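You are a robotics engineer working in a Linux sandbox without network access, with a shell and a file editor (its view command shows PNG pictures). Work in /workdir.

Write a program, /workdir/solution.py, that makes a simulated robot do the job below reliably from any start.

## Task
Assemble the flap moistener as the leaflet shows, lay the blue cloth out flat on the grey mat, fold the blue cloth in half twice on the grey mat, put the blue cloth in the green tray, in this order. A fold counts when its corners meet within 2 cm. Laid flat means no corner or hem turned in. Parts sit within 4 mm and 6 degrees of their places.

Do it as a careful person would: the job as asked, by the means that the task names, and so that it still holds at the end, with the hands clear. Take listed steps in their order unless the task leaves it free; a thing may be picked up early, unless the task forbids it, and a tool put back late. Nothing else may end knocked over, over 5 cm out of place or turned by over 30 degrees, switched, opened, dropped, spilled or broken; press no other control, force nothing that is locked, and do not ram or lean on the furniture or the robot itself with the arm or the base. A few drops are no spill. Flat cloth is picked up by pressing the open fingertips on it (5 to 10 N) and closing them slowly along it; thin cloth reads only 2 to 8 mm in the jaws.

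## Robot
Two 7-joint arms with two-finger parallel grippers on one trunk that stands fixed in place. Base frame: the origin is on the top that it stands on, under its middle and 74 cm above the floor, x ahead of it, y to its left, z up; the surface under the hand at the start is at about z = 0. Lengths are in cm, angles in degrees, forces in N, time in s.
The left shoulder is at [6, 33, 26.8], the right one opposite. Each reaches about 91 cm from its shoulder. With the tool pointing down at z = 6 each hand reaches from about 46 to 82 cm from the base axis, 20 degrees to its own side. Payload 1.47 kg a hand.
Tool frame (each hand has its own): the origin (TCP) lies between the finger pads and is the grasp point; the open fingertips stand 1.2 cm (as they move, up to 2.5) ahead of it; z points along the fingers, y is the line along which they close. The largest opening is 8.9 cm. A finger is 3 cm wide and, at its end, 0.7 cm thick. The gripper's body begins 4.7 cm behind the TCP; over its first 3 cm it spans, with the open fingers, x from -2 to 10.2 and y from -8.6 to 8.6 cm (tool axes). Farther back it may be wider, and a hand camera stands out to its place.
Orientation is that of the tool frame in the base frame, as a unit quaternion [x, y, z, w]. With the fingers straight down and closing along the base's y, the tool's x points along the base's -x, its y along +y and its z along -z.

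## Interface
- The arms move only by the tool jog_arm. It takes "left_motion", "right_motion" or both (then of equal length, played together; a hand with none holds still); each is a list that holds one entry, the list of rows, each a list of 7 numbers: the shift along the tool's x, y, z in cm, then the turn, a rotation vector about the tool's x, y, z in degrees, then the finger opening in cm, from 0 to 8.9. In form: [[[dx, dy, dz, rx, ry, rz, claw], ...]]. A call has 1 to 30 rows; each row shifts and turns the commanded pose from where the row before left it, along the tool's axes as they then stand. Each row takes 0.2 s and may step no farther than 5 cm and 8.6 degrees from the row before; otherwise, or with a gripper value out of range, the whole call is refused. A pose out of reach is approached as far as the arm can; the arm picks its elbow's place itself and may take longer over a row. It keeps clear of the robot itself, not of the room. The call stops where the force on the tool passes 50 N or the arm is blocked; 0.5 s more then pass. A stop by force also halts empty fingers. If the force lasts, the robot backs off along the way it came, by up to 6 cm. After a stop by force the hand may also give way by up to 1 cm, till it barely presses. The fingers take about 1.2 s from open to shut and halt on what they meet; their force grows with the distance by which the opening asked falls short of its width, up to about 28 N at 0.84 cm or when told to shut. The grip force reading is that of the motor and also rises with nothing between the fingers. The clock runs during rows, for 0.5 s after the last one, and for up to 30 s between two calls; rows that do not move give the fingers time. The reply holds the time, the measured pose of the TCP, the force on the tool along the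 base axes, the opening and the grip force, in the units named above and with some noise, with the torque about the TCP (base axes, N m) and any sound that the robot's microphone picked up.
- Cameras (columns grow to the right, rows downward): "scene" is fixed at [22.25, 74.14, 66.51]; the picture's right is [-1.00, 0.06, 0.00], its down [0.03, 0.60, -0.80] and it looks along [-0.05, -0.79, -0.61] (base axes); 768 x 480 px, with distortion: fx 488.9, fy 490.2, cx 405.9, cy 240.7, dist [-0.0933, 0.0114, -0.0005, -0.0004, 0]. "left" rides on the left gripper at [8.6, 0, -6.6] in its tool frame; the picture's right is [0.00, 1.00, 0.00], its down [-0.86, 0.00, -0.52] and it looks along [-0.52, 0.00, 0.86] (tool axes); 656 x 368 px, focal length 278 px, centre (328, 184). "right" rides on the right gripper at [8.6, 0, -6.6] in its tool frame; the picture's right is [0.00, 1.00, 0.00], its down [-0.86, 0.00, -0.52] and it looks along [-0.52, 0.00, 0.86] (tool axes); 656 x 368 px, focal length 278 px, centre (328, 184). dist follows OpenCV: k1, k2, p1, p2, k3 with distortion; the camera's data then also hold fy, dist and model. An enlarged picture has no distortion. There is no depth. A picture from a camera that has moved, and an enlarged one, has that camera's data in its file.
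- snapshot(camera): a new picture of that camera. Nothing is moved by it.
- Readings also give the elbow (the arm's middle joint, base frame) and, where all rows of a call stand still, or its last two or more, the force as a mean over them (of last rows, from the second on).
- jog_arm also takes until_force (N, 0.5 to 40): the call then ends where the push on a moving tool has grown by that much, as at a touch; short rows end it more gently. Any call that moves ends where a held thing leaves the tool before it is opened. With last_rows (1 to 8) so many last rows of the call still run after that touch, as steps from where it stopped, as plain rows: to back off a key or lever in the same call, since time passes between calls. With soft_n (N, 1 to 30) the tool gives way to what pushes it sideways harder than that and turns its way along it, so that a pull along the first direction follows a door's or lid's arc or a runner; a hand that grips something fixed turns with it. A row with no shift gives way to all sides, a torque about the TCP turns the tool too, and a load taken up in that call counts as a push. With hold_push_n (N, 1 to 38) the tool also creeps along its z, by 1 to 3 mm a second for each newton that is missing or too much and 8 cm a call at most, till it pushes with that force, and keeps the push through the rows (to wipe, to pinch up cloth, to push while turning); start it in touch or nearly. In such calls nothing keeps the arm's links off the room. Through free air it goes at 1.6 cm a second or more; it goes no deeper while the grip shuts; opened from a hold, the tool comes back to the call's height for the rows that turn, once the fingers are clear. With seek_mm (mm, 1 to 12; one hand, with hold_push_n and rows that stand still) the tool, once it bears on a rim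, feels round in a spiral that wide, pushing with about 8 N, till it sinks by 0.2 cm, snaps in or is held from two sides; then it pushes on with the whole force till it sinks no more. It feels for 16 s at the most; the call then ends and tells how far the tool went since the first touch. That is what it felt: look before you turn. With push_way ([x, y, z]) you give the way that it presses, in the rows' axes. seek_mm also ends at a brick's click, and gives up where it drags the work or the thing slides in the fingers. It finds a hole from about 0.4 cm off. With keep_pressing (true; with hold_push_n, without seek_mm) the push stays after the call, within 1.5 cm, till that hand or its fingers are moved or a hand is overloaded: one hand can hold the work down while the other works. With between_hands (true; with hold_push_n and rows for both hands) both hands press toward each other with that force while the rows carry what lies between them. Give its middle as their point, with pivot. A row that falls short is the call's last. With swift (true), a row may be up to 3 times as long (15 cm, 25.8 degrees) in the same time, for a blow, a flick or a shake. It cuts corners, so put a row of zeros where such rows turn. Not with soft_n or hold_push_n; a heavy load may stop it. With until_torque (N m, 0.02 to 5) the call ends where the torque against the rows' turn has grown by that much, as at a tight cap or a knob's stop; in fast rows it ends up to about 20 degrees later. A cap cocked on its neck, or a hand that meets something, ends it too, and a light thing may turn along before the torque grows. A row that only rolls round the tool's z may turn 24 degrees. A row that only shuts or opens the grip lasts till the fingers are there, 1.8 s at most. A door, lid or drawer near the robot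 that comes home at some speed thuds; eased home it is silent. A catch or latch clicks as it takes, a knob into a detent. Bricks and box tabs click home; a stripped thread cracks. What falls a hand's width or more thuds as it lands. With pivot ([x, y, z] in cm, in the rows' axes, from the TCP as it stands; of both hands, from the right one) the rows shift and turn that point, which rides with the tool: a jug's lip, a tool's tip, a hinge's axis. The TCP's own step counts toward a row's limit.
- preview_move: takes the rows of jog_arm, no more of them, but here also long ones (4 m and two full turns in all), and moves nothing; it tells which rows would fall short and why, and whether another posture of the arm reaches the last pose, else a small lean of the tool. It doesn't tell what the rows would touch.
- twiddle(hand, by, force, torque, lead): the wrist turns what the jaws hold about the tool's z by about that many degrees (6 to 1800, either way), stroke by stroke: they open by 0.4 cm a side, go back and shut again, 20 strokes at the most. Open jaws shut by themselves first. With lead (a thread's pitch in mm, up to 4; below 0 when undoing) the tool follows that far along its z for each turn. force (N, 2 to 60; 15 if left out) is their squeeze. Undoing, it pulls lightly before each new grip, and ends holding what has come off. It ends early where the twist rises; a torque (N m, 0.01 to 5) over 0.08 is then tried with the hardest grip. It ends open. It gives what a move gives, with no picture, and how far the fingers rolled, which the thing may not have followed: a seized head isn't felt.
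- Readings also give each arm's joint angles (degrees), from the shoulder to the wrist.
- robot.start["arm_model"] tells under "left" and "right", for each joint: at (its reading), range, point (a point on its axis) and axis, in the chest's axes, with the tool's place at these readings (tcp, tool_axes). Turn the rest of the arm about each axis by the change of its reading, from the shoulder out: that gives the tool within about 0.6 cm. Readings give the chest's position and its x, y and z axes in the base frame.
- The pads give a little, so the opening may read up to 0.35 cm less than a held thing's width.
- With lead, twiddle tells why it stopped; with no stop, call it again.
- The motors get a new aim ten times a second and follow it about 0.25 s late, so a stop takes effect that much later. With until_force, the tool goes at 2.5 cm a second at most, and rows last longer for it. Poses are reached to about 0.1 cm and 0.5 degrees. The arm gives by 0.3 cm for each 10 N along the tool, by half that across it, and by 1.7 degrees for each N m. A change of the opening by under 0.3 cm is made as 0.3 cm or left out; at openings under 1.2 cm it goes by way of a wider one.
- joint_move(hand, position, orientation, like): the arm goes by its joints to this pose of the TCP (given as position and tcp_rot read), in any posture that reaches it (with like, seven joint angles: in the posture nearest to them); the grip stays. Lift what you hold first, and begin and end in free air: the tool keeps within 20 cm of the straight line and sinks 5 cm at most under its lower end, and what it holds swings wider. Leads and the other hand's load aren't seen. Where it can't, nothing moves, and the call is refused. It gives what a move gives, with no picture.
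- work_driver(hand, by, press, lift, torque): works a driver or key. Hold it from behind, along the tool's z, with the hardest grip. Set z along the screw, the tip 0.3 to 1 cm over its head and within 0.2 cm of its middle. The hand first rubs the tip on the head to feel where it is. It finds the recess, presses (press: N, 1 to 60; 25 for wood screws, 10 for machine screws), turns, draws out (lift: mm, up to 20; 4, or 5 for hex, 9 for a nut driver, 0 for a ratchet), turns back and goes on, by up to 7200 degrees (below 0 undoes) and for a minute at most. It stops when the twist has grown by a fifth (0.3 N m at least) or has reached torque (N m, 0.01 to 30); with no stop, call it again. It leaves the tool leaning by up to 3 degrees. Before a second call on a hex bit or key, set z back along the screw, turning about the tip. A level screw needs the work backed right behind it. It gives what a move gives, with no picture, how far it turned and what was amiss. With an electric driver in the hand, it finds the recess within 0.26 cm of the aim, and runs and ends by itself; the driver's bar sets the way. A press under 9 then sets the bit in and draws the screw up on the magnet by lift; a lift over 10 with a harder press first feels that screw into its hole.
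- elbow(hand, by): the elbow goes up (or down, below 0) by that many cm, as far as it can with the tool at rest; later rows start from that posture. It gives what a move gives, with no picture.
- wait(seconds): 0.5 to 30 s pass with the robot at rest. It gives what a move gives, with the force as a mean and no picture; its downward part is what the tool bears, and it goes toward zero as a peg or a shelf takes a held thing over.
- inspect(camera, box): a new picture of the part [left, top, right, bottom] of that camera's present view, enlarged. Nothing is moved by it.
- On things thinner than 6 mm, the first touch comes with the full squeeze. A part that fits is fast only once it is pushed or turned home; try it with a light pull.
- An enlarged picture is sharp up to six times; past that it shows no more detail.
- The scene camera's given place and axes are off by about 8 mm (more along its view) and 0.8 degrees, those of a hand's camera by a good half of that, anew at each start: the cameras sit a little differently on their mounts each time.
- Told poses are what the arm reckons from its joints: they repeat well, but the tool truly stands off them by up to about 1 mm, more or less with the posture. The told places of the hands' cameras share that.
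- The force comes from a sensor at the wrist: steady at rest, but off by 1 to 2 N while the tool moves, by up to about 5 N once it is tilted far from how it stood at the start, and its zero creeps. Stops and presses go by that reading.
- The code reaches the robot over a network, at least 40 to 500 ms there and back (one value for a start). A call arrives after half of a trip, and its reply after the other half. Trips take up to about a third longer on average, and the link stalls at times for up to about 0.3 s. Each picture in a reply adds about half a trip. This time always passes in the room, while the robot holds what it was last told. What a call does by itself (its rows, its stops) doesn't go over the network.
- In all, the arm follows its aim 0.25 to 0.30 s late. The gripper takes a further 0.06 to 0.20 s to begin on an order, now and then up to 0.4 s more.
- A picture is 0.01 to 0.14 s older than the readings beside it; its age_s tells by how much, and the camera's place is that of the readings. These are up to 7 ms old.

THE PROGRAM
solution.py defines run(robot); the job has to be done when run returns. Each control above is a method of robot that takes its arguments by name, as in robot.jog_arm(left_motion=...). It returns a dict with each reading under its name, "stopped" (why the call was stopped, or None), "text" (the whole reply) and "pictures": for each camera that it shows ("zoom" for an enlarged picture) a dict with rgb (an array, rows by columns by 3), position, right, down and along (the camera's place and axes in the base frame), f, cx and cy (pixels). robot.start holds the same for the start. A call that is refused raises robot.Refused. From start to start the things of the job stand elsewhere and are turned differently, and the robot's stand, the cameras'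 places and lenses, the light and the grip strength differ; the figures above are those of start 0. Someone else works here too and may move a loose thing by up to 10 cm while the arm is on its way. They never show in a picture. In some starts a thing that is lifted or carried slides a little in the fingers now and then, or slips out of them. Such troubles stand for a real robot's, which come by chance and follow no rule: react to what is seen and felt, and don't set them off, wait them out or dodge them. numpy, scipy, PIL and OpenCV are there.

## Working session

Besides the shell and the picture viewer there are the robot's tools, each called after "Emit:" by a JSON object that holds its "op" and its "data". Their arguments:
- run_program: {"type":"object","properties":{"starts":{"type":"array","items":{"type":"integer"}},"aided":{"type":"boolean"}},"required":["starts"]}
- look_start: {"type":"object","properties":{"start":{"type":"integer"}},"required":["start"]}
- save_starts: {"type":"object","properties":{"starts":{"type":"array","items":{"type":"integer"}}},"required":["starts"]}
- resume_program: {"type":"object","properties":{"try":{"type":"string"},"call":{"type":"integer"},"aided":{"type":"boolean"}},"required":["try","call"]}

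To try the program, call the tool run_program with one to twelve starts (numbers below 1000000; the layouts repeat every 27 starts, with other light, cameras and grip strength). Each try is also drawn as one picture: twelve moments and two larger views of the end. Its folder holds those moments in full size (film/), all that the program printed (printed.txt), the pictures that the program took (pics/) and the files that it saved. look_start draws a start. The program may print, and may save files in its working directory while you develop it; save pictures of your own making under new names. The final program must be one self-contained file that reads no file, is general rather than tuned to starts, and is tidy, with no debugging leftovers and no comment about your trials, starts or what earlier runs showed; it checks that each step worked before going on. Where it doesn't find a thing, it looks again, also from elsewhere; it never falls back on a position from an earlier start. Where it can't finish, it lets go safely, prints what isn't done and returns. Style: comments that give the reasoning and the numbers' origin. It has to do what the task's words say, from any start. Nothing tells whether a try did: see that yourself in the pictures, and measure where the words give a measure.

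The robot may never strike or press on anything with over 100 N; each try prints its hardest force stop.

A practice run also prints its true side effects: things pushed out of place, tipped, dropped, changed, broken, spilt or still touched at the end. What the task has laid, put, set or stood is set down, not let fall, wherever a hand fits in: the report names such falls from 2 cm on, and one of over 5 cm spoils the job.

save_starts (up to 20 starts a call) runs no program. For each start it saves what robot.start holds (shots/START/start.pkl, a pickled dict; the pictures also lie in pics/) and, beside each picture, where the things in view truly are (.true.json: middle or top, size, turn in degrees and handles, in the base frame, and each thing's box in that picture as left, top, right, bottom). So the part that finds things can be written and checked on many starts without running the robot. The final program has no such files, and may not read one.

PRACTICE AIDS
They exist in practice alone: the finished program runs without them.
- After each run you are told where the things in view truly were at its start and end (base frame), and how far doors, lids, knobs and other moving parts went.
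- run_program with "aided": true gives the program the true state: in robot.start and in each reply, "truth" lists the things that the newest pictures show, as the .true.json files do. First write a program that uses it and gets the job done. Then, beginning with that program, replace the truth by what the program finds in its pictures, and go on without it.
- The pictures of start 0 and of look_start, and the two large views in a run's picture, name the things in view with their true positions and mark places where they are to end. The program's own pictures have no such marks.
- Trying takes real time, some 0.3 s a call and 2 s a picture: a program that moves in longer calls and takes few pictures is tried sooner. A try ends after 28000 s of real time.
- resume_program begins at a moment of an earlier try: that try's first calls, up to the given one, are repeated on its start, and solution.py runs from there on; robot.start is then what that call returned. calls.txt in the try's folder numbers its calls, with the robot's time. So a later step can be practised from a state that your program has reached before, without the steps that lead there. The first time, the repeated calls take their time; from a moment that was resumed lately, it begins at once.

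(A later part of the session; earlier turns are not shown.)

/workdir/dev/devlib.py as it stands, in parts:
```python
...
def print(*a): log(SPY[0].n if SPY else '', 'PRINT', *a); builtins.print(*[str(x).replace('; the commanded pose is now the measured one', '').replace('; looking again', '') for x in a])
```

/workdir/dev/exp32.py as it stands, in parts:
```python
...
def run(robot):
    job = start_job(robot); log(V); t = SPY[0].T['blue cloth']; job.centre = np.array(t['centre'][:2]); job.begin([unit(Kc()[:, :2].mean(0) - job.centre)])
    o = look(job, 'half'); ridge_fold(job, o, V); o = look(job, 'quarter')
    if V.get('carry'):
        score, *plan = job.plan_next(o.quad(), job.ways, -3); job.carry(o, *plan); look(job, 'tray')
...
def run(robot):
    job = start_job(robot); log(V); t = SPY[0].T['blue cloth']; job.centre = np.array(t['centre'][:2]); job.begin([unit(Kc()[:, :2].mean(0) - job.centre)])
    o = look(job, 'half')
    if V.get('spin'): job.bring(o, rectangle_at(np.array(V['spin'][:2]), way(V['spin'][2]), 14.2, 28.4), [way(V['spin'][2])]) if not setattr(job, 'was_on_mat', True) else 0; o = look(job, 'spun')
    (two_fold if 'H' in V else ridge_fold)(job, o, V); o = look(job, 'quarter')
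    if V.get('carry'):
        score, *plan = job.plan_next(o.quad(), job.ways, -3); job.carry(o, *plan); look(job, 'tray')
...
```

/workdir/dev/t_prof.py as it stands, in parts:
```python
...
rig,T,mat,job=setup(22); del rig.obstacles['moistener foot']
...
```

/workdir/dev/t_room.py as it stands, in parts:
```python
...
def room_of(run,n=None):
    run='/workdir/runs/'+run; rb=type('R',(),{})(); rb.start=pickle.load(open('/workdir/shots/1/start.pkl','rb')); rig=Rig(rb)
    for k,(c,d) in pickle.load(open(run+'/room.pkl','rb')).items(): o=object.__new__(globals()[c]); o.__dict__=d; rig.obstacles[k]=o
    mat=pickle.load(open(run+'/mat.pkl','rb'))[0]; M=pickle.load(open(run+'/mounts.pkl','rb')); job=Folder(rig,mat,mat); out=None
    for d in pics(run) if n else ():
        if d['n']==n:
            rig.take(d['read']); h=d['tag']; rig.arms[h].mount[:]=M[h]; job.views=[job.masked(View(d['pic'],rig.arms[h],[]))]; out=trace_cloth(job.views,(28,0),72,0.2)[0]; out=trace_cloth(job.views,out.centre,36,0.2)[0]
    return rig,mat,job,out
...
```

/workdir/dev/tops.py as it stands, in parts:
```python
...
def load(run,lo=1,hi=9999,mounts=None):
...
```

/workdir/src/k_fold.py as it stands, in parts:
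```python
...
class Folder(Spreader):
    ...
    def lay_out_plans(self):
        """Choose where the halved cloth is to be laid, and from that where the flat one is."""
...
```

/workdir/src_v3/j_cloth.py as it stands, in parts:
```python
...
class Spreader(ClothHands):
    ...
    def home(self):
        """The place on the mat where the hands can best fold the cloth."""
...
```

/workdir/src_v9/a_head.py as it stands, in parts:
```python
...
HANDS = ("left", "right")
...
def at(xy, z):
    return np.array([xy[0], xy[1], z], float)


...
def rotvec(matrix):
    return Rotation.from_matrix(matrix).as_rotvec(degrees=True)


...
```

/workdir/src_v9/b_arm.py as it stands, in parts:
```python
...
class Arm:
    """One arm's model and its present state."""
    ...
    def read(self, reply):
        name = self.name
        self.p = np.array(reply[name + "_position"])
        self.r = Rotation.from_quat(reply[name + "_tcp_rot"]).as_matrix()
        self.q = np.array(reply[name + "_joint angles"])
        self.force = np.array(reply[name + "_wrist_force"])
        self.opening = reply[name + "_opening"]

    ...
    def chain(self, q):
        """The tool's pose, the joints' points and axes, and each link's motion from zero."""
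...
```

```bash
cd /workdir; cat src/j_cloth.py
```

```text
# ---------------------------------------------------------------------------------------------
# Handling the cloth
# ---------------------------------------------------------------------------------------------

CLOTH_HOVER = 9.0        # clear of the crumpled cloth, which stands up to 6.5 high
HOLDING = 0.05           # the jaws read 0.00 when empty, about 0.1 on one layer
FIRM = 0.14              # and 0.16 or more on a tuft, which holds much better
LAYER = 0.16             # a layer's thickness under a fingertip, from the wrist's torque
# A pinch is the jaws' opening, and how far inside the cloth's edge the inner finger stands.
CORNER_PINCH = (3.0, 3.3)
WIDEST = 8.0             # jaws that are pressed down wide open cannot open further to shed the cloth


class Grip:
    """A place to pinch. The inner finger stays there while the outer one gathers the cloth.

    With both fingers on the cloth (`layers` is 0), or with pads that rock, only the uppermost
    layer comes up. To get them all, the outer finger has to scrape along the top beside them.
    """

    CREEP = 1.0      # a second try opens wider, and goes this much farther in for each cm of that

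    def __init__(self, edge, inward, pinch, layers=0, lean=(0.0, 0.0)):
        self.opening, self.depth = pinch
        self.inward, self.xy, self.lean = inward, edge + inward * self.depth, np.array(lean)
        self.sides, self.layers = (heading(inward) + 90, heading(inward) - 90), layers

    @classmethod
    def on(cls, corner):
        """A pinch creases the cloth for good, so it takes no more of a corner than it must."""
        return cls(corner.xy + corner.inward * max(corner.cut - 1.0, 0), corner.inward, CORNER_PINCH)

    def hold(self):
        """Where the fingertips are once they have shut."""
        return self.xy

    def dip(self, opening):
        """The outward lean that has one fingertip (0.7 thick) on the layers and one on the top."""
        return min(np.degrees(self.layers * LAYER / (opening + 0.7)), 10.0)

    def spots(self, side):
        """Over the place, and down on it."""
        xy = self.xy - self.inward * self.opening / 2
        return (Spot(xy, CLOTH_HOVER, side, self.opening, self.lean),
                Spot(xy - unit(self.lean) * 0.8, 0, side, self.opening,
                     self.lean - self.inward * self.dip(self.opening), self.layers > 0))

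    def closing(self, p, r, opening):
        """The poses, 3 to a centimetre, in which the jaws shut about the inner fingertip."""
        def to_inner(gap):
            return np.array([0, np.sign(r[:2, 1] @ self.inward) * (gap + 0.7) / 2, tip_lead(opening)])

        path, inner = [], p + r @ to_inner(opening)
        for gap in (opening, *np.linspace(opening, 0, int(3 * opening)), 0):
            leaning = turn(at(left_of(self.inward), 0), self.dip(self.opening) - self.dip(gap)) @ r
            path.append((inner - leaning @ to_inner(gap), leaning, gap))
        return path


class Ridge(Grip):
    """A pinch astride a line: both fingers move in, so that the line comes up as its crest."""

    CREEP = 0.0

    def __init__(self, xy, across):
        super().__init__(xy, across, (4.0, 2.0))

    def hold(self):
        return self.xy - self.inward * self.depth

    def closing(self, p, r, opening):
        return [(p + r[:, 2] * (tip_lead(opening) - tip_lead(gap)), r, gap)
                for gap in (opening, *np.linspace(opening, 0, int(3 * opening)), 0)]


class ClothHands:
    """What the hands can do with the cloth: see it, pinch it, lead it and let it go."""

    def __init__(self, rig, mat, centre):
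        self.rig, self.mat, self.centre = rig, mat, np.array(centre[:2])
        self.arms, self.planner = list(rig.arms.values()), Planner(rig)
        self.doubted = False                   # whether the last pinch was called off
        self.searches = itertools.cycle([mat[:2] + 22 * way(angle) for angle in (270, 0, 135)])

    def masked(self, view):
        """The view less the moistener's well, which is as blue as the cloth."""
        well = self.rig.obstacles["well"]
        view.hide(well.centre + (well.corners() - well.centre) * 1.3)
        return view

    def look(self, size=30.0, level=0.2):
        """The cloth's outline, from as many views as it takes to see all round it."""
        views, outline, distance = [], None, 46.0
        for _ in range(4):
            area = Box(self.centre, self.mat[2], size, size, 0).corners()[::2]
            try:
                views.insert(0, self.masked(self.rig.look_down(
                    area, distance, size < 30 and not views, views[0].pose()[0] if views else None)))
            except Trouble:
                distance = 52.0 if distance < 50 else 38.0
                continue
            outline, whole = trace_cloth(views, self.centre, 36, level)
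            if outline is None:
                outline, distance = trace_cloth(views, (28, 0), 72, level)[0], 56.0
            if outline is not None:
                shift, self.centre = dist(outline.centre, self.centre), outline.centre
                if whole and shift < distance / 4:
                    break
        if outline is None:
            if views:
                self.centre = next(self.searches)
            raise Trouble("the cloth is not to be seen")
        return outline

    def touch(self, arm, p):
        self.rig.move(arm, p - 0.8 * UP, step=0.3, until_force=3)

    def still_there(self, arm, outline):
        """Whether the cloth near this hand lies as it was seen: someone may have moved it."""
        view, near = self.masked(self.rig.look(arm)), outline.loop[::3]
        out = -left_of(np.roll(near, -2, axis=0) - np.roll(near, 2, axis=0))
        out *= 1.6 / np.linalg.norm(out, axis=1, keepdims=True)
        inside = (near - out)[np.linalg.norm(near - arm.p[:2], axis=1) < 9]
        outside = (near + out)[np.linalg.norm(near - arm.p[:2], axis=1) < 6]
        right = []
        for points, blue in ((inside, True), (outside, False)):
            pixels = view.project(np.c_[points, np.full(len(points), 0.2)])
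            # Seen from so low, the cloth shines and is only half as blue.
            seen = view.sample(navy(view), pixels[None])[0] > CLOTH_BLUE / 2
            right.append((seen == blue)[view.shows(pixels)])
        return all(len(r) < 6 or np.mean(r) > least for r, least in zip(right, (0.4, 0.3)))

    def pinch(self, grips, poses, outline):
        """Go to the first two stations, press the open fingertips on the cloth and close them."""
        rig, downs = self.rig, poses[1]
        self.planner.approach(poses)
        rig.move_both([{arm: (p + 2.5 * UP, r, claw) for arm, (p, r, claw) in downs.items()}])
        for arm in downs:
            self.touch(arm, downs[arm][0])
        # If the outline was just seen anew after such a doubt, the better view has the say.
        self.doubted = not self.doubted and not self.still_there(arm, outline)
        if self.doubted:
            raise Trouble("the cloth has been moved")
        for arm in downs:
            self.gather(arm, grips[arm], downs[arm], (0.0, 0.6, 1.2))

    def gather(self, arm, grip, down, widenings):
        """Shut the jaws along the cloth; again from a wider opening as long as the hold is weak."""
        p, r, opening = down
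        for wider in widenings:
            if wider:
                creep = at(grip.inward, 0) * grip.CREEP * wider
                self.rig.move(arm, p + 1.2 * UP, r, opening + wider)
                self.rig.move(arm, arm.aim_p + creep)
                self.touch(arm, p + creep)
            self.rig.jog({arm: grip.closing(arm.aim_p, arm.aim_r, arm.claw)}, hold_push_n=8)
            if arm.opening > FIRM:
                break
        if arm.opening < HOLDING:
            raise Trouble(f"the {arm.name} hand does not catch the cloth")

    def lead(self, poses, step=3.0):
        """Take the holding hands through these stations."""
        stopped = self.rig.move_both(poses, step)
        if stopped or any(arm.opening < HOLDING for arm in poses[0]):
            raise Trouble(stopped or "the cloth slipped out of the fingers")

    def release(self, arms, away=None):
        """Open these hands and lift them off the cloth, on to the station `away` if one is given."""
        rig = self.rig
        if any(arm.claw < 3 for arm in arms):
            rig.jog({arm: [(arm.aim_p, arm.aim_r, max(arm.claw, 3.0))] for arm in arms})
        for arm in arms:
            arm.busy = False
        claws = {arm: min(arm.claw + 0.8, FULL_OPEN) for arm in arms}
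        stations = [{arm: (arm.aim_p - 4 * arm.aim_r[:, 2], arm.aim_r, claws[arm]) for arm in arms}]
        if away is not None:
            stations.append({arm: (*away[arm][:2], claws[arm]) for arm in arms})
        with contextlib.suppress(Trouble):
            rig.move_both(stations, 4.0)
        for arm in arms:
            rig.withdraw(arm, 6.0)

    def stroke(self, corner, inward, depth):
        """One fingertip holds the cloth `depth` inside a corner. The other brushes out over the
        corner and rests on its tip, as a crease yields only slowly. False if no hand gets there."""
        place, narrow, wide = corner + inward * depth, 1.3, min(depth - 1.1, WIDEST)
        found = self.planner.one_hand([
            (0, [Spot(place - inward * gap / 2, z, side, gap)
                 for gap, z in ((narrow, 7), (narrow, 0), (wide, 0), (wide, 7))])
            for side in (heading(inward) + 90, heading(inward) - 90)])
        if found is None:
            return False
        arm, poses, _ = found
        self.planner.approach(poses)
        # A lean of 3 degrees puts the push on the inner finger, one of -1 on the outer.
        count, level = int(2 * (wide - narrow)), poses[1][arm][1]
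        gaps = [narrow, *np.linspace(narrow, wide, count), *[wide] * 18]
        leans = [3, *np.linspace(3, 1.5, count), *[-1] * 18]
        path = []
        for gap, lean in zip(gaps, leans):
            r = turn(at(left_of(inward), 0), lean) @ level
            inner = (0, np.sign(r[:2, 1] @ inward) * gap / 2, tip_lead(gap))
            path.append((at(place, 0) - r @ inner, r, gap))
        self.rig.move(arm, path[0][0] + 2.5 * UP, path[0][1])
        self.touch(arm, path[0][0])
        offset = arm.aim_p - path[0][0]
        self.rig.jog({arm: [(p + offset, r, gap) for p, r, gap in path]}, hold_push_n=4)
        self.release([arm], poses[-1])
        return True

    def cure(self, outline, corner):
        """Stroke a corner of the flat cloth whose tip is missing; False if no hand gets there."""
        cut = -outline.depth(corner)
        edge = outline.loop[np.linalg.norm(outline.loop - corner, axis=1).argmin()]
        # A flap's tip lies mirrored in its crease, and the stroke has to begin beyond it.
        inward = unit(unit(outline.centre - corner) + unit(edge - corner) * np.clip(cut - 1.5, 0, 2))
        return self.stroke(corner, inward, max(2 * cut + 2.5, 6.5))

    def slide(self, outline, goal, swing):
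        """Slide the cloth's middle to `goal`, and turn it, with the open fingertips pressed on it.

        They press near the edge that leads, so as to draw the cloth rather than push it, and so
        far to the side that the pull itself turns it (0.38 sides is a square's mean radius).
        For a large turn they press in the middle, which only a folded cloth stands.
        """
        middle = outline.quad().mean(axis=0)
        onward, ways, spin = unit(goal - middle), [], abs(swing) > 25
        aside = np.clip(-0.38 ** 2 * outline.area * np.radians(swing) / (dist(goal, middle) + 1), -8, 8)
        leads = [onward * ahead + left_of(onward) * aside for ahead in np.arange(18, 0, -0.5)]
        lead = next((lead for lead in leads if not spin and min(
            outline.depth(middle + lead + left_of(onward) * s) for s in (-5, 5)) > 2), np.zeros(2))
        for share, side in itertools.product((1, 0.7, 0.4, 0), range(0, 360, 90)):
            ways.append((1 - share + side % 180 / 200, [
                Spot(middle + (goal - middle) * s + way(heading(lead) + swing * s) * np.hypot(*lead) * share,
                     z, heading(onward) + side + swing * s, WIDEST)
                for s, z in ((0, 7), (0, 0), (0.5, 0), (1, 0), (1, 7))]))
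        found = self.planner.one_hand(ways, -2.0)
        if found is None:
            raise Trouble("no hand can slide the cloth")
        arm, poses, _ = found
        self.planner.approach(poses)
        p, r, _ = poses[1][arm]
        self.rig.move(arm, p + 2.5 * UP, r)
        self.touch(arm, p)
        path, offset = [(arm.aim_p, arm.aim_r, WIDEST)], arm.aim_p - p
        for end, end_r, _ in (pose[arm] for pose in poses[2:4]):
            count = int(max(dist(end + offset, path[-1][0]), abs(swing) / 9)) + 1
            path += self.rig.line(path[-1], (end + offset, end_r, WIDEST), count=count)
        self.rig.jog({arm: path}, hold_push_n=4)
        self.centre = goal
        self.release([arm], poses[-1])


class Drape:
    """A shape in which two hands lay the cloth down, drawing it after them.

    They hold it `held_in` behind its leading edge, and end `low` over the top with the jaws
    turned by `twist`.
    """

    def __init__(self, width, depth, held_in, twist=0.0, low=0.6):
        self.width, self.depth, self.held_in, self.twist, self.low = width, depth, held_in, twist, low
        self.hang = depth - held_in


SQUARE = Drape(CLOTH_SIDE, CLOTH_SIDE, CORNER_PINCH[1] / np.sqrt(2), twist=45.0)
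TRIANGLE = Drape(38.0, 23.0, 1.0)
HALF = Drape(CLOTH_SIDE, CLOTH_SIDE / 2, 1.0, low=1.0)


class Spreader(ClothHands):
    """Lays the cloth out.

    Hung from one point, its lowest point is a corner. Trailed so over the mat, it shows two
    opposite corners; drawn taut by those, it lies down as a triangle whose short sides are hems;
    drawn taut by a hem, it lies down flat.
    """

    def __init__(self, rig, mat, centre):
        super().__init__(rig, mat, centre)
        self.home = mat[:2]                    # the cloth is spread near here
        self.head = None                       # where it was let go, if it was last trailed
        self.widest, self.stuck, self.trails = 0.0, 0, 0

    def ease(self, xy):
        """0 where a hand can come straight down; below that, by how many cm it is hemmed in."""
        point = at(xy, 1)[None]
        return min(0, dist(xy, (0, 0)) - 17, *(dist(xy, arm.base) - 22 for arm in self.arms),
                   *(thing.distance(point)[0] - 7 for thing in self.rig.obstacles.values()))

    def on_mat(self, along, across):
        """The point this far from the mat's middle along it, and across it toward the wall."""
        back = self.rig.obstacles["wall"].normal
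        return self.mat[:2] + along * left_of(back) + across * back

    def room_for(self, quad):
        """How far a cloth that covered this rectangle would be from everything else."""
        cover = cover_of(quad, 11)
        return self.rig.free(np.c_[cover, np.full(len(cover), 0.5)])

    def beds(self, drape):
        """Places to lay the square or the triangle, best first: (cost, middle, travel heading).

        The hands' next work will be at its corners, so those have to be easy to get at.
        """
        beds = []
        for u, v, toward in itertools.product(range(-18, 19, 3), range(-9, 28, 3),
                                              range(0, 360, 90 if drape is SQUARE else 45)):
            middle, toward = self.on_mat(u, v), self.mat[2] + toward
            room = self.room_for(rectangle_at(middle, way(toward), drape.depth, drape.width))
            if room > 0:
                corners = rectangle_at(middle, way(toward), drape.depth - 4, drape.width - 4)
                if drape is TRIANGLE:
                    corners[[0, 3]] = corners[[0, 3]].mean(axis=0)
                beds.append((dist(middle, self.home) / 20 + max(3 - room, 0) / 2
                             - sum(map(self.ease, corners)) / 3, middle, toward))
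        return sorted(beds, key=lambda bed: bed[0])[:80]

    def abreast(self, middle, across, span, z, cameras, twist=0.0):
        """A station of both hands; `across` is the heading from the right one to the left one.

        With a twist of 45 the jaws close along the diagonals of a cloth that lies to the left
        of that heading.
        """
        return {arm: Spot(middle + sign * way(across) * span / 2, z, across + camera + sign * twist)
                for arm, sign, camera in zip(self.arms, (1, -1), cameras)}

    def laying(self, drape, bed, across, cameras, run_up, span):
        """Stations from hanging to lying. The way follows the curve in which the cloth trails
        over the mat, so that it is drawn a little all the while and its corners straighten.
        They touch down at a shallow angle: a steep one turns them under."""
        hang, toward = drape.hang, way(bed[2])
        end = bed[1] + toward * (drape.depth / 2 - drape.held_in)
        twist = drape.twist * np.sign(way(across + 90) @ -toward)
        return [self.abreast(end - toward * back, across, span - 0.4 * share, z, cameras, twist * share)
                for back, z, share in (
                    (hang + run_up, hang + 4, 0), (hang + run_up - 1, hang + 0.5, 0),
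                    (hang - 3, hang - 4, 0), (0.45 * hang, 0.55 * hang, 0.2), (3, 4.5, 0.8),
                    (0, drape.low, 1))]

    def lifting(self, holds, hanging, cameras):
        """Stations from holds {arm: (point, side)} to the station where the cloth hangs."""
        (left, _), (right, _) = (holds[arm] for arm in self.arms)
        high = [hanging[arm].tip for arm in self.arms]
        across, middle = heading(left - right), (left + right)[:2] / 2
        swing, goal = wrap(heading(high[0] - high[1]) - across), (high[0] + high[1])[:2] / 2
        span = min(dist(left, right) - 1.0, dist(*high))
        first = self.abreast(middle, across, span, max(left[2], 12), cameras)
        return [{arm: Spot(spot.tip, spot.tip[2], spot.side + wrap(holds[arm][1] - spot.side) / 2)
                 for arm, spot in first.items()},
                self.abreast((middle + goal) / 2, across + swing / 2, span, max(left[2], 26), cameras),
                self.abreast(goal, across + swing, span, high[0][2], cameras)]

    def best_bed(self, drape, beds, holds, span, inside=0, before=(), floor=-9.0):
        """(score, poses, how to lay) for hands that hold the cloth at these places.

        `inside` is above 0 if the cloth had better lie to the left of the way from the right hand
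        to the left one, and its size is what the other side costs.
        """
        best, plan = (floor, None, None), self.planner.plan
        start = heading(holds[self.arms[0]][0] - holds[self.arms[1]][0])
        choices = [[c for c in (0, 180) if abs(wrap(holds[arm][1] - start - c)) < 100]
                   for arm in self.arms]
        options = []
        for bed, sense, run_up in itertools.product(beds, (90, -90), (8, 4)):
            swing = abs(wrap(bed[2] + sense - start))
            cost = bed[0] + swing / 300 + (8 - run_up) / 10 + abs(inside) * (inside * sense < 0)
            if swing < 125:
                options.append((cost, bed, bed[2] + sense, run_up))
        for cost, bed, across, run_up in sorted(options, key=lambda option: option[0]):
            for cameras in itertools.product(*choices):
                if 2.0 - cost < best[0] + 0.2:
                    return best
                lay = self.laying(drape, bed, across, cameras, run_up, span)
                below = np.linspace(*(at(spot.tip, 3) for spot in lay[0].values()), 9)
                if self.rig.free(below) < 1.5 or plan(lay[::-1], best[0] + cost + 0.1)[1] is None:
                    continue
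                score, poses = plan([*before, *self.lifting(holds, lay[0], cameras), *lay],
                                    best[0] + cost + 0.1)
                if poses is not None and self.planner.passable(poses):
                    best = (score - cost, poses, (drape, bed, across, cameras, run_up))
        return best

    def best_lift(self, drape, beds, options, span, floor):
        """(score, poses, grips, how to lay) for the best of these (inside, left grip, right grip)."""
        best = (floor, None, None, None)
        for inside, *both in options:
            grips = dict(zip(self.arms, both))
            for sides in itertools.product(*(grip.sides for grip in both)):
                down = [dict(zip(self.arms, spots)) for spots in zip(*map(Grip.spots, both, sides))]
                if self.planner.plan(down, max(best[0], -1.0))[1] is not None:
                    holds = {arm: (at(grips[arm].hold(), 0), side) for arm, side in zip(self.arms, sides)}
                    score, poses, how = self.best_bed(drape, beds, holds, span, inside, down, best[0])
                    if poses is not None:
                        best = (score, poses, grips, how)
        return best

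    def stretch(self, across):
        """Draw the hands apart until the cloth is taut; returns the span that it then has."""
        left, right = self.arms
        slack = (right.force - left.force)[:2] @ way(across) / 2
        for _ in range(4):
            count = int((39 - dist(left.tips(), right.tips())) / 0.8)
            self.rig.jog({arm: [(arm.aim_p + at(way(across), 0) * sign * 0.4 * (k + 1), arm.aim_r, 0)
                                for k in range(max(count, 1))]
                          for arm, sign in ((left, 1), (right, -1))}, until_force=2.5)
            pull = (right.force - left.force)[:2] @ way(across) / 2 - slack
            if min(left.opening, right.opening) < HOLDING:
                break
            if pull > 0.6:
                # The cloth gives by about 0.8 cm for each newton.
                return dist(left.tips(), right.tips()) - 0.8 * min(pull, 2.0) + 0.2
        raise Trouble("the cloth does not come taut")

    def spread(self, outline, first, last, drape, turn_over=False):
        """Take two corners, draw them taut and lay the cloth from them; False if the hands cannot."""
        keep, ends = -3.0 if turn_over else 0.5 * (drape is SQUARE), (Grip.on(first), Grip.on(last))
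        _, poses, grips, how = self.best_lift(
            drape, self.beds(drape), [(keep, *ends[::-1]), (-keep, *ends)], drape.width - 4.2, -9.0)
        if poses is None:
            return False
        self.pinch(grips, poses, outline)
        self.lead(poses[2:5], 4.0)
        span = self.stretch(how[2])
        poses = self.planner.plan(self.laying(*how, span), -3.0)[1]
        # The span tells whether the two corners are neighbours or opposite ones.
        held = SQUARE if span < CLOTH_SIDE else TRIANGLE
        if poses is None or held is not drape or not self.planner.passable(poses):
            holds = {arm: (arm.tips(), side_of(arm.r)) for arm in self.arms}
            _, poses, how = self.best_bed(held, self.beds(held), holds, span)
            if poses is None:
                raise Trouble("the hands have no room to lay the cloth")
        self.lay(poses, how[1])
        return True

    def lay(self, poses, bed):
        self.lead(poses, 2.0)
        self.centre = bed[1]
        self.release(self.arms, poses[-3])

    def trailing(self, arm, tip, side, before=()):
        """(score, poses) for lifting the cloth from there and trailing it, 40 cm long, on the top.

        It is to lie crosswise before the robot, with one end handy for each arm.
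        """
        lines, best = [], (-9.0, None)
        for u, v, slant, sense in itertools.product((-8, -4, 0, 4, 8), range(-12, 25, 6),
                                                    (-40, -20, 0, 20, 40), (90, -90)):
            middle, onward = self.on_mat(u, v), way(sense + slant)
            start, end = middle - onward * 21, middle + onward * 19
            if self.rig.free(np.linspace(at(start, 1), at(end, 1), 9)) > 6:
                lines.append((abs(v) / 25 + abs(u) / 50 + abs(slant) / 80 + dist(tip[:2], start) / 100
                              - (self.ease(start + 3 * onward) + self.ease(end)) / 3, start, onward))
        for cost, start, onward in sorted(lines, key=lambda line: line[0])[:60]:
            for swing in (0, 60, -60):
                if 2.0 - cost - abs(swing) / 200 < best[0] + 0.2:
                    continue
                spots = [*before, Spot(tip, max(tip[2], 14), side),
                         Spot((tip[:2] + start) / 2, max(tip[2], 30), side + swing / 2),
                         *(Spot(start + onward * s, z, side + swing)
                           for s, z in ((0, 39), (14, 28), (28, 14), (38, 4), (40, 1)))]
                score, poses = self.planner.plan([{arm: spot} for spot in spots], best[0] + cost)
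                if poses is not None and self.planner.passable(poses):
                    best = max(best, (score - cost - abs(swing) / 200, poses), key=lambda b: b[0])
        return best

    def lay_trail(self, arm, poses):
        self.lead(poses, 3.5)
        self.head = arm.tips()[:2]
        self.centre = (self.head + poses[-5][arm][0][:2]) / 2
        self.release([arm], poses[-3])

    def trail(self, outline, skip, loose):
        """Take the likeliest of the cloth's own corners, but for the first few, and trail it."""
        def promise(corner):
            if self.head is not None:
                return dist(corner.xy, self.head)
            return (min(*corner.legs, 7) / 7 - corner.oddness()
                    + dist(corner.xy, outline.centre) / 8 + corner.xy @ loose)

        corners = sorted(outline.corners, key=promise, reverse=True)
        for corner in corners[skip:] + corners[:skip]:
            grip = Grip.on(corner)
            _, poses, arm = max(((*self.trailing(arm, at(grip.xy, 0), side, grip.spots(side)), arm)
                                 for arm in self.arms for side in grip.sides
                                 if self.planner.plan([{arm: s} for s in grip.spots(side)])[1]),
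                                key=lambda option: option[0], default=(0, None, None))
            if poses is not None:
                self.pinch({arm: grip}, poses, outline)
                return self.lay_trail(arm, poses[2:])
        raise Trouble("no hand can take the cloth where it lies")

    def put_down(self):
        """After trouble: let go of the cloth, first trailing it on the top if it hangs."""
        self.planner.refresh()
        busy = [arm for arm in self.arms if arm.busy]
        high = [arm for arm in busy if arm.opening > HOLDING and arm.claw == 0 and arm.tips()[2] > 6]
        if len(busy) > len(high[:1]):
            self.release([arm for arm in busy if arm not in high[:1]])
        for arm in high[:1]:
            with contextlib.suppress(Trouble):
                poses = self.trailing(arm, arm.tips(), side_of(arm.r))[1]
                if poses is not None:
                    self.rig.make_way(self.rig.other(arm), np.vstack(
                        [self.rig.bulk(arm, arm.posture(*pose[arm][:2])) for pose in poses]))
                    self.lay_trail(arm, poses)
            if arm.busy:
                with contextlib.suppress(Trouble):
                    self.rig.move(arm, at(arm.aim_p, 4), step=2, until_force=5)
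                self.release([arm])
        self.rig.regroup()

    def overhang(self, points):
        """How far these points stand out over the mat's edges."""
        local = (np.asarray(points) - self.mat[:2]) @ turn(UP, self.mat[2])[:2, :2]
        return float((np.abs(local) - np.divide(MAT_SIZE, 2)).max())

    def smooth(self, outline, least):
        """Work at the corners of which more than `least` is missing; False if nothing was done.

        Where the hands cannot get at one, the cloth is slid to a place where they can.
        """
        flawed = [corner for corner in outline.quad() if -outline.depth(corner) > least]
        missed = [corner for corner in flawed if not self.cure(outline, corner)]
        if not flawed or len(missed) < len(flawed):
            return bool(flawed)
        shifts = [bed[1] - outline.centre for bed in self.beds(SQUARE) if dist(bed[1], outline.centre) > 4]
        if shifts:
            self.slide(outline, outline.centre + min(shifts, key=lambda shift: np.hypot(*shift) / 8 - sum(
                self.ease(corner + shift) for corner in missed)), 0)
        return bool(shifts)

    def open_out(self, outline, loose):
        """One step toward lying flat: spread the cloth by two corners, or else trail it by one.

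        If it is known to be folded, `loose` points to where its own corners lie.
        """
        share, ends = outline.area / CLOTH_SIDE ** 2, outline.ends()
        length, self.stuck = dist(ends[0].xy, ends[1].xy), self.stuck + 1
        if share > min(self.widest + 0.05, 0.8):
            self.widest, self.stuck = share, 0
        if self.head is not None and length > 31:
            pairs = [(*ends, TRIANGLE)]
        elif share > 0.9:
            # A tip that no stroke brings out is tucked under. Held, and with the cloth turned
            # over, it comes to lie on top.
            hems = sorted(outline.hems()[:4], key=lambda hem: -max(hem[1].cut, hem[2].cut))
            pairs = [(a, b, SQUARE) for _, a, b in hems]
        elif self.head is None and share > 0.33 and self.stuck < 3:
            pairs = [(a, b, SQUARE) for doubt, a, b in outline.hems()[:4]
                     if doubt < 1 + share and (a.xy + b.xy - 2 * outline.centre) @ loose >= 0]
        else:
            pairs = []
        if any(self.spread(outline, *pair, share > 0.9) for pair in pairs):
            self.head, self.trails = None, 0
        else:
            # A folded cloth can be trailed to and fro by its creases for ever: break that round.
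            self.widest, self.stuck, self.trails = 0.0, 0, self.trails + 1
            self.trail(outline, int(self.trails % 3 == 0 and length < 31), loose)
```

```bash
cd /workdir/dev; cat t_y.py t_room.py t_prof.py | head -120; cat build.sh; python3 - <<EOF
import pickle, numpy as np, sys
np.set_printoptions(precision=3,suppress=True,linewidth=150)
import glob
src="".join(open(f).read()+"\n" for f in sorted(glob.glob('../src/[a-y]_*.py')))
exec(src)
for n in (0,3,6):
    st=pickle.load(open(f'../shots/{n}/start.pkl','rb'))
    for h in HANDS:
        a=Arm(h,st)
        print(n,h,a.limits.tolist()) if n==0 else None
        print(np.c_[a.points-at(a.base,0),a.axes] if n==0 else a.base, a.tcp-at(a.base,0), rotvec(a.tool))
        p,r=a.chain(a.q)[:2]; print('  miss',p-a.p, rotvec(r.T@a.r))
EOF
```

```text
from t_room import *
import draw, time
G=Folder.grip_at.__globals__
for run in ('071_start13','071_start20','071_start3','071_start8','071_start4','071_start0'):
    out=[]
    for P in ((5.8,3.9),(7.0,5.2)):
        G['PAIR_PINCH']=P; rig,mat,job,_=room_of(run); t=time.time()
        s=job.site([way(0)],mat[:2]); sc=job.plan_next(s[0],s[1],-2.5)[0] if s else None
        out.append('%s %.2f off %.2f (%.0fs)'%(s[0].mean(0).round(),sc,job.off_mat(s[0]),time.time()-t) if s else 'none')
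    print(run,*out,sep=' | ',flush=True)
# offline: a run's room, and the outline at one of its looks
from draw import *
from tops import pics
def room_of(run,n=None):
    run='/workdir/runs/'+run; rb=type('R',(),{})(); rb.start=pickle.load(open('/workdir/shots/1/start.pkl','rb')); rig=Rig(rb)
    for k,(c,d) in pickle.load(open(run+'/room.pkl','rb')).items(): o=object.__new__(globals()[c]); o.__dict__=d; rig.obstacles[k]=o
    mat=pickle.load(open(run+'/mat.pkl','rb'))[0]; M=pickle.load(open(run+'/mounts.pkl','rb')); job=Folder(rig,mat,mat); out=None
    for d in pics(run) if n else ():
        if d['n']==n:
            rig.take(d['read']); h=d['tag']; rig.arms[h].mount[:]=M[h]; job.views=[job.masked(View(d['pic'],rig.arms[h],[]))]; out=trace_cloth(job.views,(28,0),72,0.2)[0]; out=trace_cloth(job.views,out.centre,36,0.2)[0]
    return rig,mat,job,out
def survey_views(run):
    run='/workdir/runs/'+run; rb=type('R',(),{})(); rb.start=pickle.load(open('/workdir/shots/1/start.pkl','rb')); rig=Rig(rb); M=pickle.load(open(run+'/mounts.pkl','rb')); vs=[]; T={}
    for d in pics(run):
        for t in d['truth'] or []: T.setdefault(t['name'],t)
        h=d['tag']
        if h in HANDS and d['pic']['position'][2]>44 and d['n']<42 and len(vs)==(d['n']-4)//3*2+(d['n']-4)%3-1:
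            rig.take(d['read']); arm=rig.arms[h]; arm.mount[:]=M[h]; o=rig.other(arm)
            vs.append(View(d['pic'],arm,np.vstack([MAST,arm.spheres(arm.q,arm.opening)[0][arm.link_of<=4],*o.spheres(o.q,o.opening)])))
    return vs,T
from t_plan import *
import cProfile,pstats
rig,T,mat,job=setup(22); del rig.obstacles['moistener foot']
def f():
    r=job.site(mat[:2]); print(r[0].mean(0)); job.begin([way(135)]); print(job.site(np.array([22.7,-15.3]))[0].mean(0))
cProfile.run('f()','/tmp/prof'); pstats.Stats('/tmp/prof').sort_stats('cumtime').print_stats(28)
#!/bin/bash
cd /workdir; cat src/[a-y]_*.py dev/devlib.py "$@" > solution.py; python3 -m py_compile solution.py; date
0 left [[-175.0, 175.0], [-116.0, 118.0], [-175.0, 175.0], [-3.0, 181.0], [-175.0, 175.0], [-95.0, 178.0], [-175.0, 175.0]]
[[  0.      0.     26.81    0.      0.     -1.   ]
 [ -0.      0.     26.81   -0.      1.      0.   ]
 [  0.004   0.001  56.117  -0.     -0.     -1.   ]
 [  5.256  -0.001  56.11   -0.      1.     -0.   ]
 [ -2.491  -0.001  90.36   -0.      0.     -1.   ]
 [ -2.491  -0.001  90.36   -0.      1.     -0.   ]
 [-10.083   0.002 100.054  -0.     -0.     -1.   ]] [-10.08    0.01  115.034] [  0.008   0.006 179.999]
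  miss [0.065 0.066 0.074] [-0.061  0.098  0.131]
0 right [[-175.0, 175.0], [-116.0, 118.0], [-175.0, 175.0], [-3.0, 181.0], [-175.0, 175.0], [-95.0, 178.0], [-175.0, 175.0]]
[[  0.      0.     26.81    0.      0.      1.   ]
 [ -0.      0.     26.81    0.      1.      0.   ]
 [  0.     -0.001  56.113  -0.     -0.      1.   ]
 [  5.252  -0.     56.115  -0.      1.      0.   ]
 [ -2.501  -0.007  90.362  -0.     -0.      1.   ]
 [ -2.501  -0.007  90.362  -0.      1.      0.   ]
 [-10.104  -0.005 100.071  -0.     -0.      1.   ]] [-10.104  -0.004 115.041] [ -0.005  -0.003 179.999]
  miss [0.036 0.083 0.025] [-0.032  0.023  0.073]
[ 6.02 32.99] [-10.094  -0.006 115.015] [  -0.016   -0.003 -179.993]
  miss [ 0.029 -0.011 -0.022] [-0.03  -0.014 -0.008]
[  6.02 -33.01] [-10.117   0.001 115.022] [  -0.003   -0.002 -179.996]
  miss [-0.009 -0.002  0.003] [ 0.014 -0.019 -0.008]
[ 5.99 33.  ] [-10.101  -0.007 115.037] [ -0.002  -0.006 179.997]
  miss [-0.011 -0.005  0.037] [0.002 0.031 0.007]
[  5.99 -33.  ] [-10.101   0.013 115.036] [  0.004  -0.001 179.986]
  miss [-0.057 -0.009 -0.051] [-0.056 -0.101 -0.03 ]
```

```bash
cd /workdir; cp -r src src_v10; grep -n "chain(\|\.points\|\.axes\b\|\.spheres(\|\.shape\b\|link_of\|\.tcp\b\|\.tool\b" src/*.py dev/devlib.py dev/clothlog.py dev/full.py dev/tail.py | grep -v "^src/b_arm" | cut -c1-170; cat dev/devlib.py dev/full.py dev/tail.py dev/clothlog.py | cut -c1-220
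```

```text
src/a_head.py:92:        self.axes = turn(UP, yaw)
src/a_head.py:96:        d = np.abs((points - self.centre) @ self.axes) - self.half
src/a_head.py:101:        return self.centre + (signs * self.half) @ self.axes.T
src/a_head.py:119:        local = (points[:, :2] - self.centre[:2]) @ self.axes[:2, :2]
src/a_head.py:132:        local = (points - self.centre) @ self.axes + self.half
src/c_robot.py:25:        links, body, fingers = arm.spheres(q, opening)
src/c_robot.py:28:            p, r = arm.chain(q)[:2]
src/c_robot.py:31:        moving = np.vstack([links[arm.link_of >= 2], hand])
src/c_robot.py:32:        least = min(gap(moving, MAST), gap(hand, links[arm.link_of <= 3]),
src/c_robot.py:33:                    gap(links[arm.link_of == 6], links[arm.link_of <= 2]) + 1.0) - 1.0
src/c_robot.py:48:        feet = np.vstack([MAST[:1]] + [arm.shape[:1] for arm in self.arms.values()])
src/c_robot.py:59:        links, body, fingers = arm.spheres(arm.q if q is None else q,
src/c_robot.py:61:        links[:, 3] += GUARD_MARGINS[arm.link_of]
src/c_robot.py:66:        return (arm.shape + np.outer(GUARD_MARGINS[arm.link_of], (0, 0, 0, 1)))[arm.link_of <= 1]
src/c_robot.py:160:        p, r = arm.chain(q)[:2]
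src/c_robot.py:176:            poses = [arm.chain(q)[:2] for q in qs]
src/c_robot.py:188:        p, r = arm.chain(q)[:2]
src/c_robot.py:206:        low = min(arm.p[2], arm.chain(goal)[0][2])
src/c_robot.py:214:                if min(arm.chain(q)[0][2] for q in across) < min(height - 1.0, 14):
src/c_robot.py:226:        p, r = arm.chain(middle)[:2]
src/c_robot.py:227:        p[2] = max(p[2], min(arm.chain(q)[0][2] for q in (q0, q1)))
src/c_robot.py:242:            _, shoulder, rest = np.split(self.bulk(arm, q), np.searchsorted(arm.link_of, (2, 3)))
src/c_robot.py:288:        path = [(*arm.chain(q)[:2], end[2]) for q in postures[:-1]] + [end]
src/c_robot.py:325:        own, other = arm.spheres(arm.q, arm.opening)[0][arm.link_of <= 4], self.other(arm)
src/c_robot.py:326:        view = View(picture, arm, np.vstack([MAST, own, *other.spheres(other.q, other.opening)]))
src/c_robot.py:346:                robot = np.vstack([MAST, other, self.bulk(arm, q)[:np.sum(arm.link_of <= 4)]])
src/d_camera.py:20:        self.size = np.array(self.rgb.shape[1::-1])
src/d_camera.py:23:        self.free = np.ones(self.rgb.shape[:2], np.uint8)
src/d_camera.py:79:        pixels = view.project(np.dstack([self.xy, np.full(self.xy.shape[:2], z)]))
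src/d_camera.py:100:        index = np.unravel_index(np.argmax(scores), scores.shape)
src/e_room.py:116:    corners[1::4] += leaflet.axes[:, 1] * LEAFLET_SIZE[2] * np.tan(np.radians(Board.LEAN))
src/e_room.py:196:    back = way(mat[2] + 90) * np.sign(way(mat[2] + 90) @ leaflet.axes[:2, 1])
src/f_cloth_see.py:116:        return [Corner(self.loop, index) for index in np.unravel_index(spans.argmax(), spans.shape)]
src/h_parts.py:235:    best, yaws = np.zeros(chart.xy.shape[:2]), np.zeros(chart.xy.shape[:2])
src/h_parts.py:266:        self.view, self.part, self.axes, self.screens = view, part, axes, screens
src/h_parts.py:275:        r = from_rotvec(self.axes @ change[3:]) @ self.r
src/h_parts.py:276:        return self.middle + self.axes @ change[:3] - r[:, 2] * self.part.size[2] / 2, r
src/h_parts.py:303:            values = view.sample(soft, view.project(points + (shifts @ self.axes.T)[:, None]))
src/k_fold.py:139:            for onward in map(way, heading(tray.axes[:, 0]) + np.arange(0, 360, 90)) if lift else ():
dev/devlib.py:63:    return '%s %.2f %s yaw %.1f tilt %.1f moved %s' % (p.name, s.share, p.p, p.yaw, np.degrees(np.arccos(min(p.r[2, 2], 1))), (p.middle() - s.middle) @ s
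# ---- DEV ONLY ----
import builtins, pickle, time
_log = open('log.txt', 'w')
np.set_printoptions(precision=2, suppress=True, linewidth=200)
def log(*a): builtins.print(*a, file=_log, flush=True)
class Spy:
    def __init__(s, robot):
        s._r = robot; s.start = robot.start; s.Refused = robot.Refused; s.T = {}; s.n = 0; s.calls = open('spy.txt', 'w'); s.t0 = time.time(); s.note(robot.start); s.pics = []
        s.keep('start', robot.start); SPY.append(s)
    def note(s, r):
        for x in r.get('truth', []): s.T.setdefault(x['name'], {}).update(x)
        if 'left_position' in r: s.last = r
    def keep(s, tag, r):
        for c, p in r.get('pictures', {}).items():
            q = {k: v for k, v in p.items() if k != 'rgb'}; q['png'] = cv2.imencode('.png', p['rgb'][..., ::-1])[1]
            s.pics[:] = s.pics[-1:]; s.pics.append(dict(n=s.n, tag=tag, cam=c, pic=q, truth=r.get('truth'), read={k: v for k, v in s.last.items() if k.startswith(('left_', 'right_', 'time'))}))
            pickle.dump(s.pics[-1], open('pics.pkl', 'ab'))
    def __getattr__(s, name):
        f = getattr(s._r, name)
        def call(**k):
            s.n += 1
            try: r = f(**k)
            except s._r.Refused as e:
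                builtins.print(s.n, name, 'REFUSED', e, file=s.calls, flush=True); raise
            s.note(r); s.keep(k.get('camera', name), r)
            hs = [h for h in HANDS if h + '_motion' in k or k.get('hand') == h]
            o = {a: b for a, b in k.items() if not a.endswith('_motion') and a not in ('position', 'orientation', 'like', 'hand')}
            msg = [x[:170] for x in r['text'].split('\n') if 'left_position' in r and not x.startswith(('left_', 'right_', 'chest', 'time_s')) and 'joints allow' not in x]
            builtins.print(s.n, '%.0f' % (time.time() - s.t0), r.get('time_s', ''), name, o, *['%s%d p%s f%s o%s q%s' % (h[0].upper(), len(k[h + '_motion'][0]) if h + '_motion' in k else 0, r[h + '_position'], r[h + '_wr
            return r
        return call
def truth_obstacles(rig, T):
    for n, x in T.items():
        if 'centre' in x and 'size' in x and 'cloth' not in n:
            sz = x['size'] if n != 'white roller' else [3.8, 8.8, 4.2]
            rig.obstacles[n] = Box(x['centre'][:2], x['yaw'], sz[0], sz[1], x['foot_top_z'][1])
    if 'grey mat' in T and 'moistener leaflet' in T:
        m = np.array(T['grey mat']['top'][:2]); n = way(T['grey mat']['yaw'] + 90)
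        if n @ (np.array(T['moistener leaflet']['centre'][:2]) - m) < 0: n = -n
        rig.obstacles['wall'] = Wall(m + 48.5 * n, n)
def cam_pose(eye, side, lean=0.0):
    r = hand_down(side, CAMERA_LEAN - lean)
    return np.asarray(eye, float) - r @ CAMERA_AT, r
def guarded(f):
    def run(robot):
        try: f(robot)
        except Exception as e:
            import traceback; log(traceback.format_exc()[-1200:]); builtins.print('EXC', repr(e)[:100])
    return run

def _wrap(cls, name, show):
    f = getattr(cls, name)
    def g(self, *a, **k):
        t0 = time.process_time(); r = f(self, *a, **k); m = show(self, a, r)
        if m is not None: log(SPY[0].n, name, m, '(%.0fs)' % (time.process_time() - t0) if time.process_time() - t0 > 3 else '')
        return r
    setattr(cls, name, g)
SPY = []
FITS = open('fits.pkl', 'wb')
def _fit(s, a, r):
    p = s.part; pts = s.edges(np.zeros(6))[0] @ p.r.T + p.p; u = s.view.project(pts)
    pickle.dump(dict(n=SPY[0].n, name=p.name, share=s.share, u=u, shown=s.view.shows(u)), FITS); FITS.flush()
    return '%s %.2f %s yaw %.1f tilt %.1f moved %s' % (p.name, s.share, p.p, p.yaw, np.degrees(np.arccos(min(p.r[2, 2], 1))), (p.middle() - s.middle) @ s.axes)
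_wrap(Fit, 'adopt', _fit)
_wrap(Assembly, 'take', lambda s, a, r: '%s %s pitch %s open %s' % (a[0].name, r[0].name, r[1], r[0].opening))
_wrap(Assembly, 'insert', lambda s, a, r: '%s %s' % (a[1].name, r))
_wrap(Assembly, 'in_place', lambda s, a, r: '%s %s %s' % (a[0].name, r, (a[0].p - s.seat_of(a[0])) @ s.bearer(a[0]).r))
_wrap(Assembly, 'slide', lambda s, a, r: '%s %s %s' % (a[0].name, a[1:], r))
_wrap(Assembly, 'make_room', lambda s, a, r: '')
_wrap(Assembly, 'hunt', lambda s, a, r: a[0].name)
def print(*a): log(SPY[0].n if SPY else '', 'PRINT', *a); builtins.print(*[str(x).replace('; the commanded pose is now the measured one', '').replace('; looking again', '') for x in a])
def Kc(): return np.array(SPY[0].T['blue cloth']['own_corners'])
def report(tag, folds):
    if 'blue cloth' not in SPY[0].T: return
    k = Kc(); D = np.linalg.norm(k[:, None] - k[None], axis=2); X = np.linalg.norm(k[:, None, :2] - k[None, :, :2], axis=2)
    if folds == 2: log('  ##', tag, 'D %.1f xy %.1f' % (D.max(), X.max()))
    elif folds == 1:
        ps = min((((0, 1), (2, 3)), ((0, 3), (1, 2))), key=lambda ps: D[ps[0]] + D[ps[1]]); log('  ##', tag, 'D', *['%.1f (xy %.1f)' % (D[p], X[p]) for p in ps])
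_l2 = ClothHands.look
def _look2(s, *a):
    r = _l2(s, *a)
    if getattr(s, 'ways', None): report('folds %d carried %d ways %s misfit %.1f' % (len(s.ways), s.carried, [round(heading(w)) for w in s.ways], s.misfit(r)), len(s.ways))
    return r
ClothHands.look = _look2
_wrap(Folder, 'fold', lambda s, a, r: 'toward %.0f lean %s' % (heading(a[3]), [np.round(np.degrees(a[1][7][x][1][:2, 2] @ np.array([a[3], left_of(a[3])]).T * -1)) for x in s.arms]))
_wrap(Folder, 'carry', lambda s, a, r: '')
_wrap(Folder, 'halve', lambda s, a, r: 'bed %s %d' % (a[3][1][1].round(), a[3][1][2]))
_wrap(ClothHands, 'stroke', lambda s, a, r: 'K %s' % r if s.ways else None)
_wrap(Folder, 'plan_next', lambda s, a, r: None if a[2] != -2.5 or sys._getframe(2).f_code.co_name != 'step' else '%.2f' % r[0])
import sys
_wrap(Folder, 'left_behind', lambda s, a, r: '%s z %s' % (r, Kc()[:, 2]) if 'blue cloth' in SPY[0].T else str(r))
_l3 = ClothHands.look
def _look3(s, *a):
    o = _l3(s, *a)
    if o.area / CLOTH_SIDE ** 2 > 0.88 and 'blue cloth' in SPY[0].T:
        K = Kc(); st = []
        for j in range(4):
            q = min(o.quad(), key=lambda q: dist(q, K[j, :2])); cut, i, z = -o.depth(q), (K[j, :2] - q) @ unit(o.centre - q), K[j, 2]
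            kind = 'ok' if cut < 1.05 and i < 1.6 else 'under' if z < 0.2 and i > 2.2 else 'up' if z >= 0.2 and i > cut + 0.4 else 'pleat'
            if kind != 'ok': st.append('%d:%s %.1f/%.1f/%.1f' % (j, kind, cut, i, z))
        log('  ## flat', *st)
    return o
ClothHands.look = _look3
_survey = survey
def survey(rig):
    mat, views = _survey(rig); RIG.append((rig, mat))
    pickle.dump({h: rig.arms[h].mount for h in HANDS}, open('mounts.pkl', 'wb'))
    return mat, views
RIG = []
_pa = Folder.put_away
def _put_away(s):
    pickle.dump((s.mat, ''), open('mat.pkl', 'wb'))
    pickle.dump({n: (type(o).__name__, o.__dict__) for n, o in s.rig.obstacles.items()}, open('room.pkl', 'wb'))
    log(SPY[0].n, 'CLOTH BEGINS', SPY[0].last['time_s']); _pa(s)
Folder.put_away = _put_away
_run = run
def run(robot):
    _run(Spy(robot))
run = guarded(run)
def tc(tag):
    s = SPY[0]; t = s.T.get('blue cloth')
    if t: log(s.n, tag, 'truth', t['own_corners'], t['lies_open'], t['top_z'])
def _look(s, a, r):
    tc('look'); q = r.quad()
    pickle.dump(dict(n=SPY[0].n, loop=r.loop, corners=[(c.xy, c.angle) for c in r.corners], truth=SPY[0].T.get('blue cloth')), OUTS); OUTS.flush()
    return 'area %.2f long %.0f sides %s cut %s over %.1f hems %s' % (r.area / CLOTH_SIDE ** 2, dist(*[c.xy for c in r.ends()]), sides_of(q), np.array([-r.depth(c) for c in q]), s.overhang(q), [round(h[0], 2) for h in r.
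OUTS = open('outs.pkl', 'wb')
_wrap(ClothHands, 'look', _look)
_wrap(Spreader, 'stretch', lambda s, a, r: '%.1f %s %s' % (r, s.arms[0].force, s.arms[1].force))
_wrap(Spreader, 'spread', lambda s, a, r: '%s %s %s' % (round(a[3].width), a[4], r))
_wrap(Spreader, 'trail', lambda s, a, r: '')
_rel = ClothHands.release
def _release(s, *a):
    log(SPY[0].n, 'release', *['%s %s %d %.2f' % (x.name[0], x.tips(), side_of(x.r), x.opening) for x in a[0]]); _rel(s, *a)
ClothHands.release = _release
def cloth_job(robot):
    robot = Spy(robot); rig = Rig(robot)
    mat, views = survey(rig)
    pickle.dump({h: rig.arms[h].mount for h in HANDS}, open('mounts.pkl', 'wb'))
    tray = find_tray(rig, views)
    job = Assembly(rig, mat, views)
    b = patch(views, navy, 0.9, 3.3, 70)
    pickle.dump((mat, rig.obstacles.keys().__repr__()), open('mat.pkl', 'wb'))
    pickle.dump({n: (type(o).__name__, o.__dict__) for n, o in rig.obstacles.items()}, open('room.pkl', 'wb'))
    return rig, Folder(rig, mat, b.centre), tray
_wrap(ClothHands, 'pinch', lambda s, a, r: ' '.join('%s %.2f' % (x.name[0], x.opening) for x in a[0]))
_wrap(ClothHands, 'slide', lambda s, a, r: '%s -> %s by %.0f' % (a[0].centre.round(), a[1].round(), a[2]))
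_wrap(ClothHands, 'cure', lambda s, a, r: '%s cut %.1f %s' % (a[1].round(), -a[0].depth(a[1]), r))
```

```bash
cd /workdir/dev; cat > t_speed.py <<'EOF'
from t_room import *
import time,sys,cProfile,pstats,resource
def f(run):
    rig,mat,job,_=room_of(run); t=time.process_time(); job.lay_out_plans()
    print(run,'%.1fs'%(time.process_time()-t),job.home.round(1),job.half_beds[0][1].round(1),round(job.half_beds[0][2]),len(job.planner.known),resource.getrusage(0).ru_maxrss//1024,'MB',flush=True)
if sys.argv[1]=='p':
    cProfile.run('f(sys.argv[2])','/tmp/prof'); pstats.Stats('/tmp/prof').sort_stats('tottime').print_stats(25)
else:
    for r in sys.argv[1:]: f(r)
EOF
head -12 draw.py; grep -n "hand_shape\|\.bulk(\|\.trunk(\|clearance(" ../src/[d-m]_*.py | cut -c1-150; OMP_NUM_THREADS=1 python3 t_speed.py 074_start17 074_start22
```

```text
from t_plan import *
def draw(rig,mat,quads=(),marks=(),S=4,title=''):
    im=np.full((130*S,110*S,3),255,np.uint8); P=lambda p:np.int32((np.array(p)[...,1::-1]*(-1,-1)+(50,85))*S) if 0 else np.int32(np.stack([(np.array(p)[...,0]+25)*S,(60-np.array(p)[...,1])*S],-1))
    cv2.fillPoly(im,[P(rectangle_at(mat[:2],way(mat[2]),46,34))],(215,215,215)); n=rig.obstacles['wall'].normal
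    for d in (-30,48.5): cv2.line(im,*[tuple(P(mat[:2]+n*d+left_of(n)*s).tolist()) for s in (-150,150)],(0,0,0),1)
    for k,t in rig.obstacles.items():
        if k!='wall': cv2.polylines(im,[P(rectangle_at(t.centre[:2],t.axes[:2,0],*2*t.half[:2]))],1,(0,0,200),1)
    for c,r in (((0,0),6),((6,33),5.4),((6,-33),5.4)): cv2.circle(im,P(c).tolist(),int(r*S),(0,0,0),-1)
    for c in ((6,33),(6,-33)): cv2.circle(im,P(c).tolist(),int(22*S),(150,150,150),1)
    for q,col in zip(quads,((255,0,0),(0,160,0),(200,0,200),(0,150,200))*3): cv2.polylines(im,[P(q)],1,col,2)
    for m in marks: cv2.circle(im,P(m).tolist(),2,(0,140,255),-1)
    cv2.putText(im,title,(5,20),0,.6,(0,0,0),1); return im
../src/e_room.py:181:    for arm in sorted(arms, key=lambda a: -gap(rig.bulk(a, homes[a]), rig.bulk(rig.other(a)))):
../src/g_pair.py:62:            room = rig.clearance(arm, q, spot.opening, (), rig.trunk(rig.other(arm)))
../src/g_pair.py:63:            self.known[key] = (room, pose, q, None if q is None else rig.bulk(arm, q, spot.opening))
../src/g_pair.py:112:                    spheres = rig.bulk(other, qs[other], 0) if other in qs else rig.trunk(other)
../src/g_pair.py:113:                    if rig.clearance(arm, q, ways[arm][index][2], (), spheres) < 0:
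../src/g_pair.py:132:                [rig.bulk(arm, arm.posture(*pose[arm][:2])) for pose in poses]))
../src/j_cloth.py:506:                        [self.rig.bulk(arm, arm.posture(*pose[arm][:2])) for pose in poses]))
074_start17 38.1s [28.2 14. ] [36.2  8. ] 180 24396 181 MB
074_start22 111.8s [ 23.5 -16. ] [ 22.1 -17.4] 135 73565 343 MB
```

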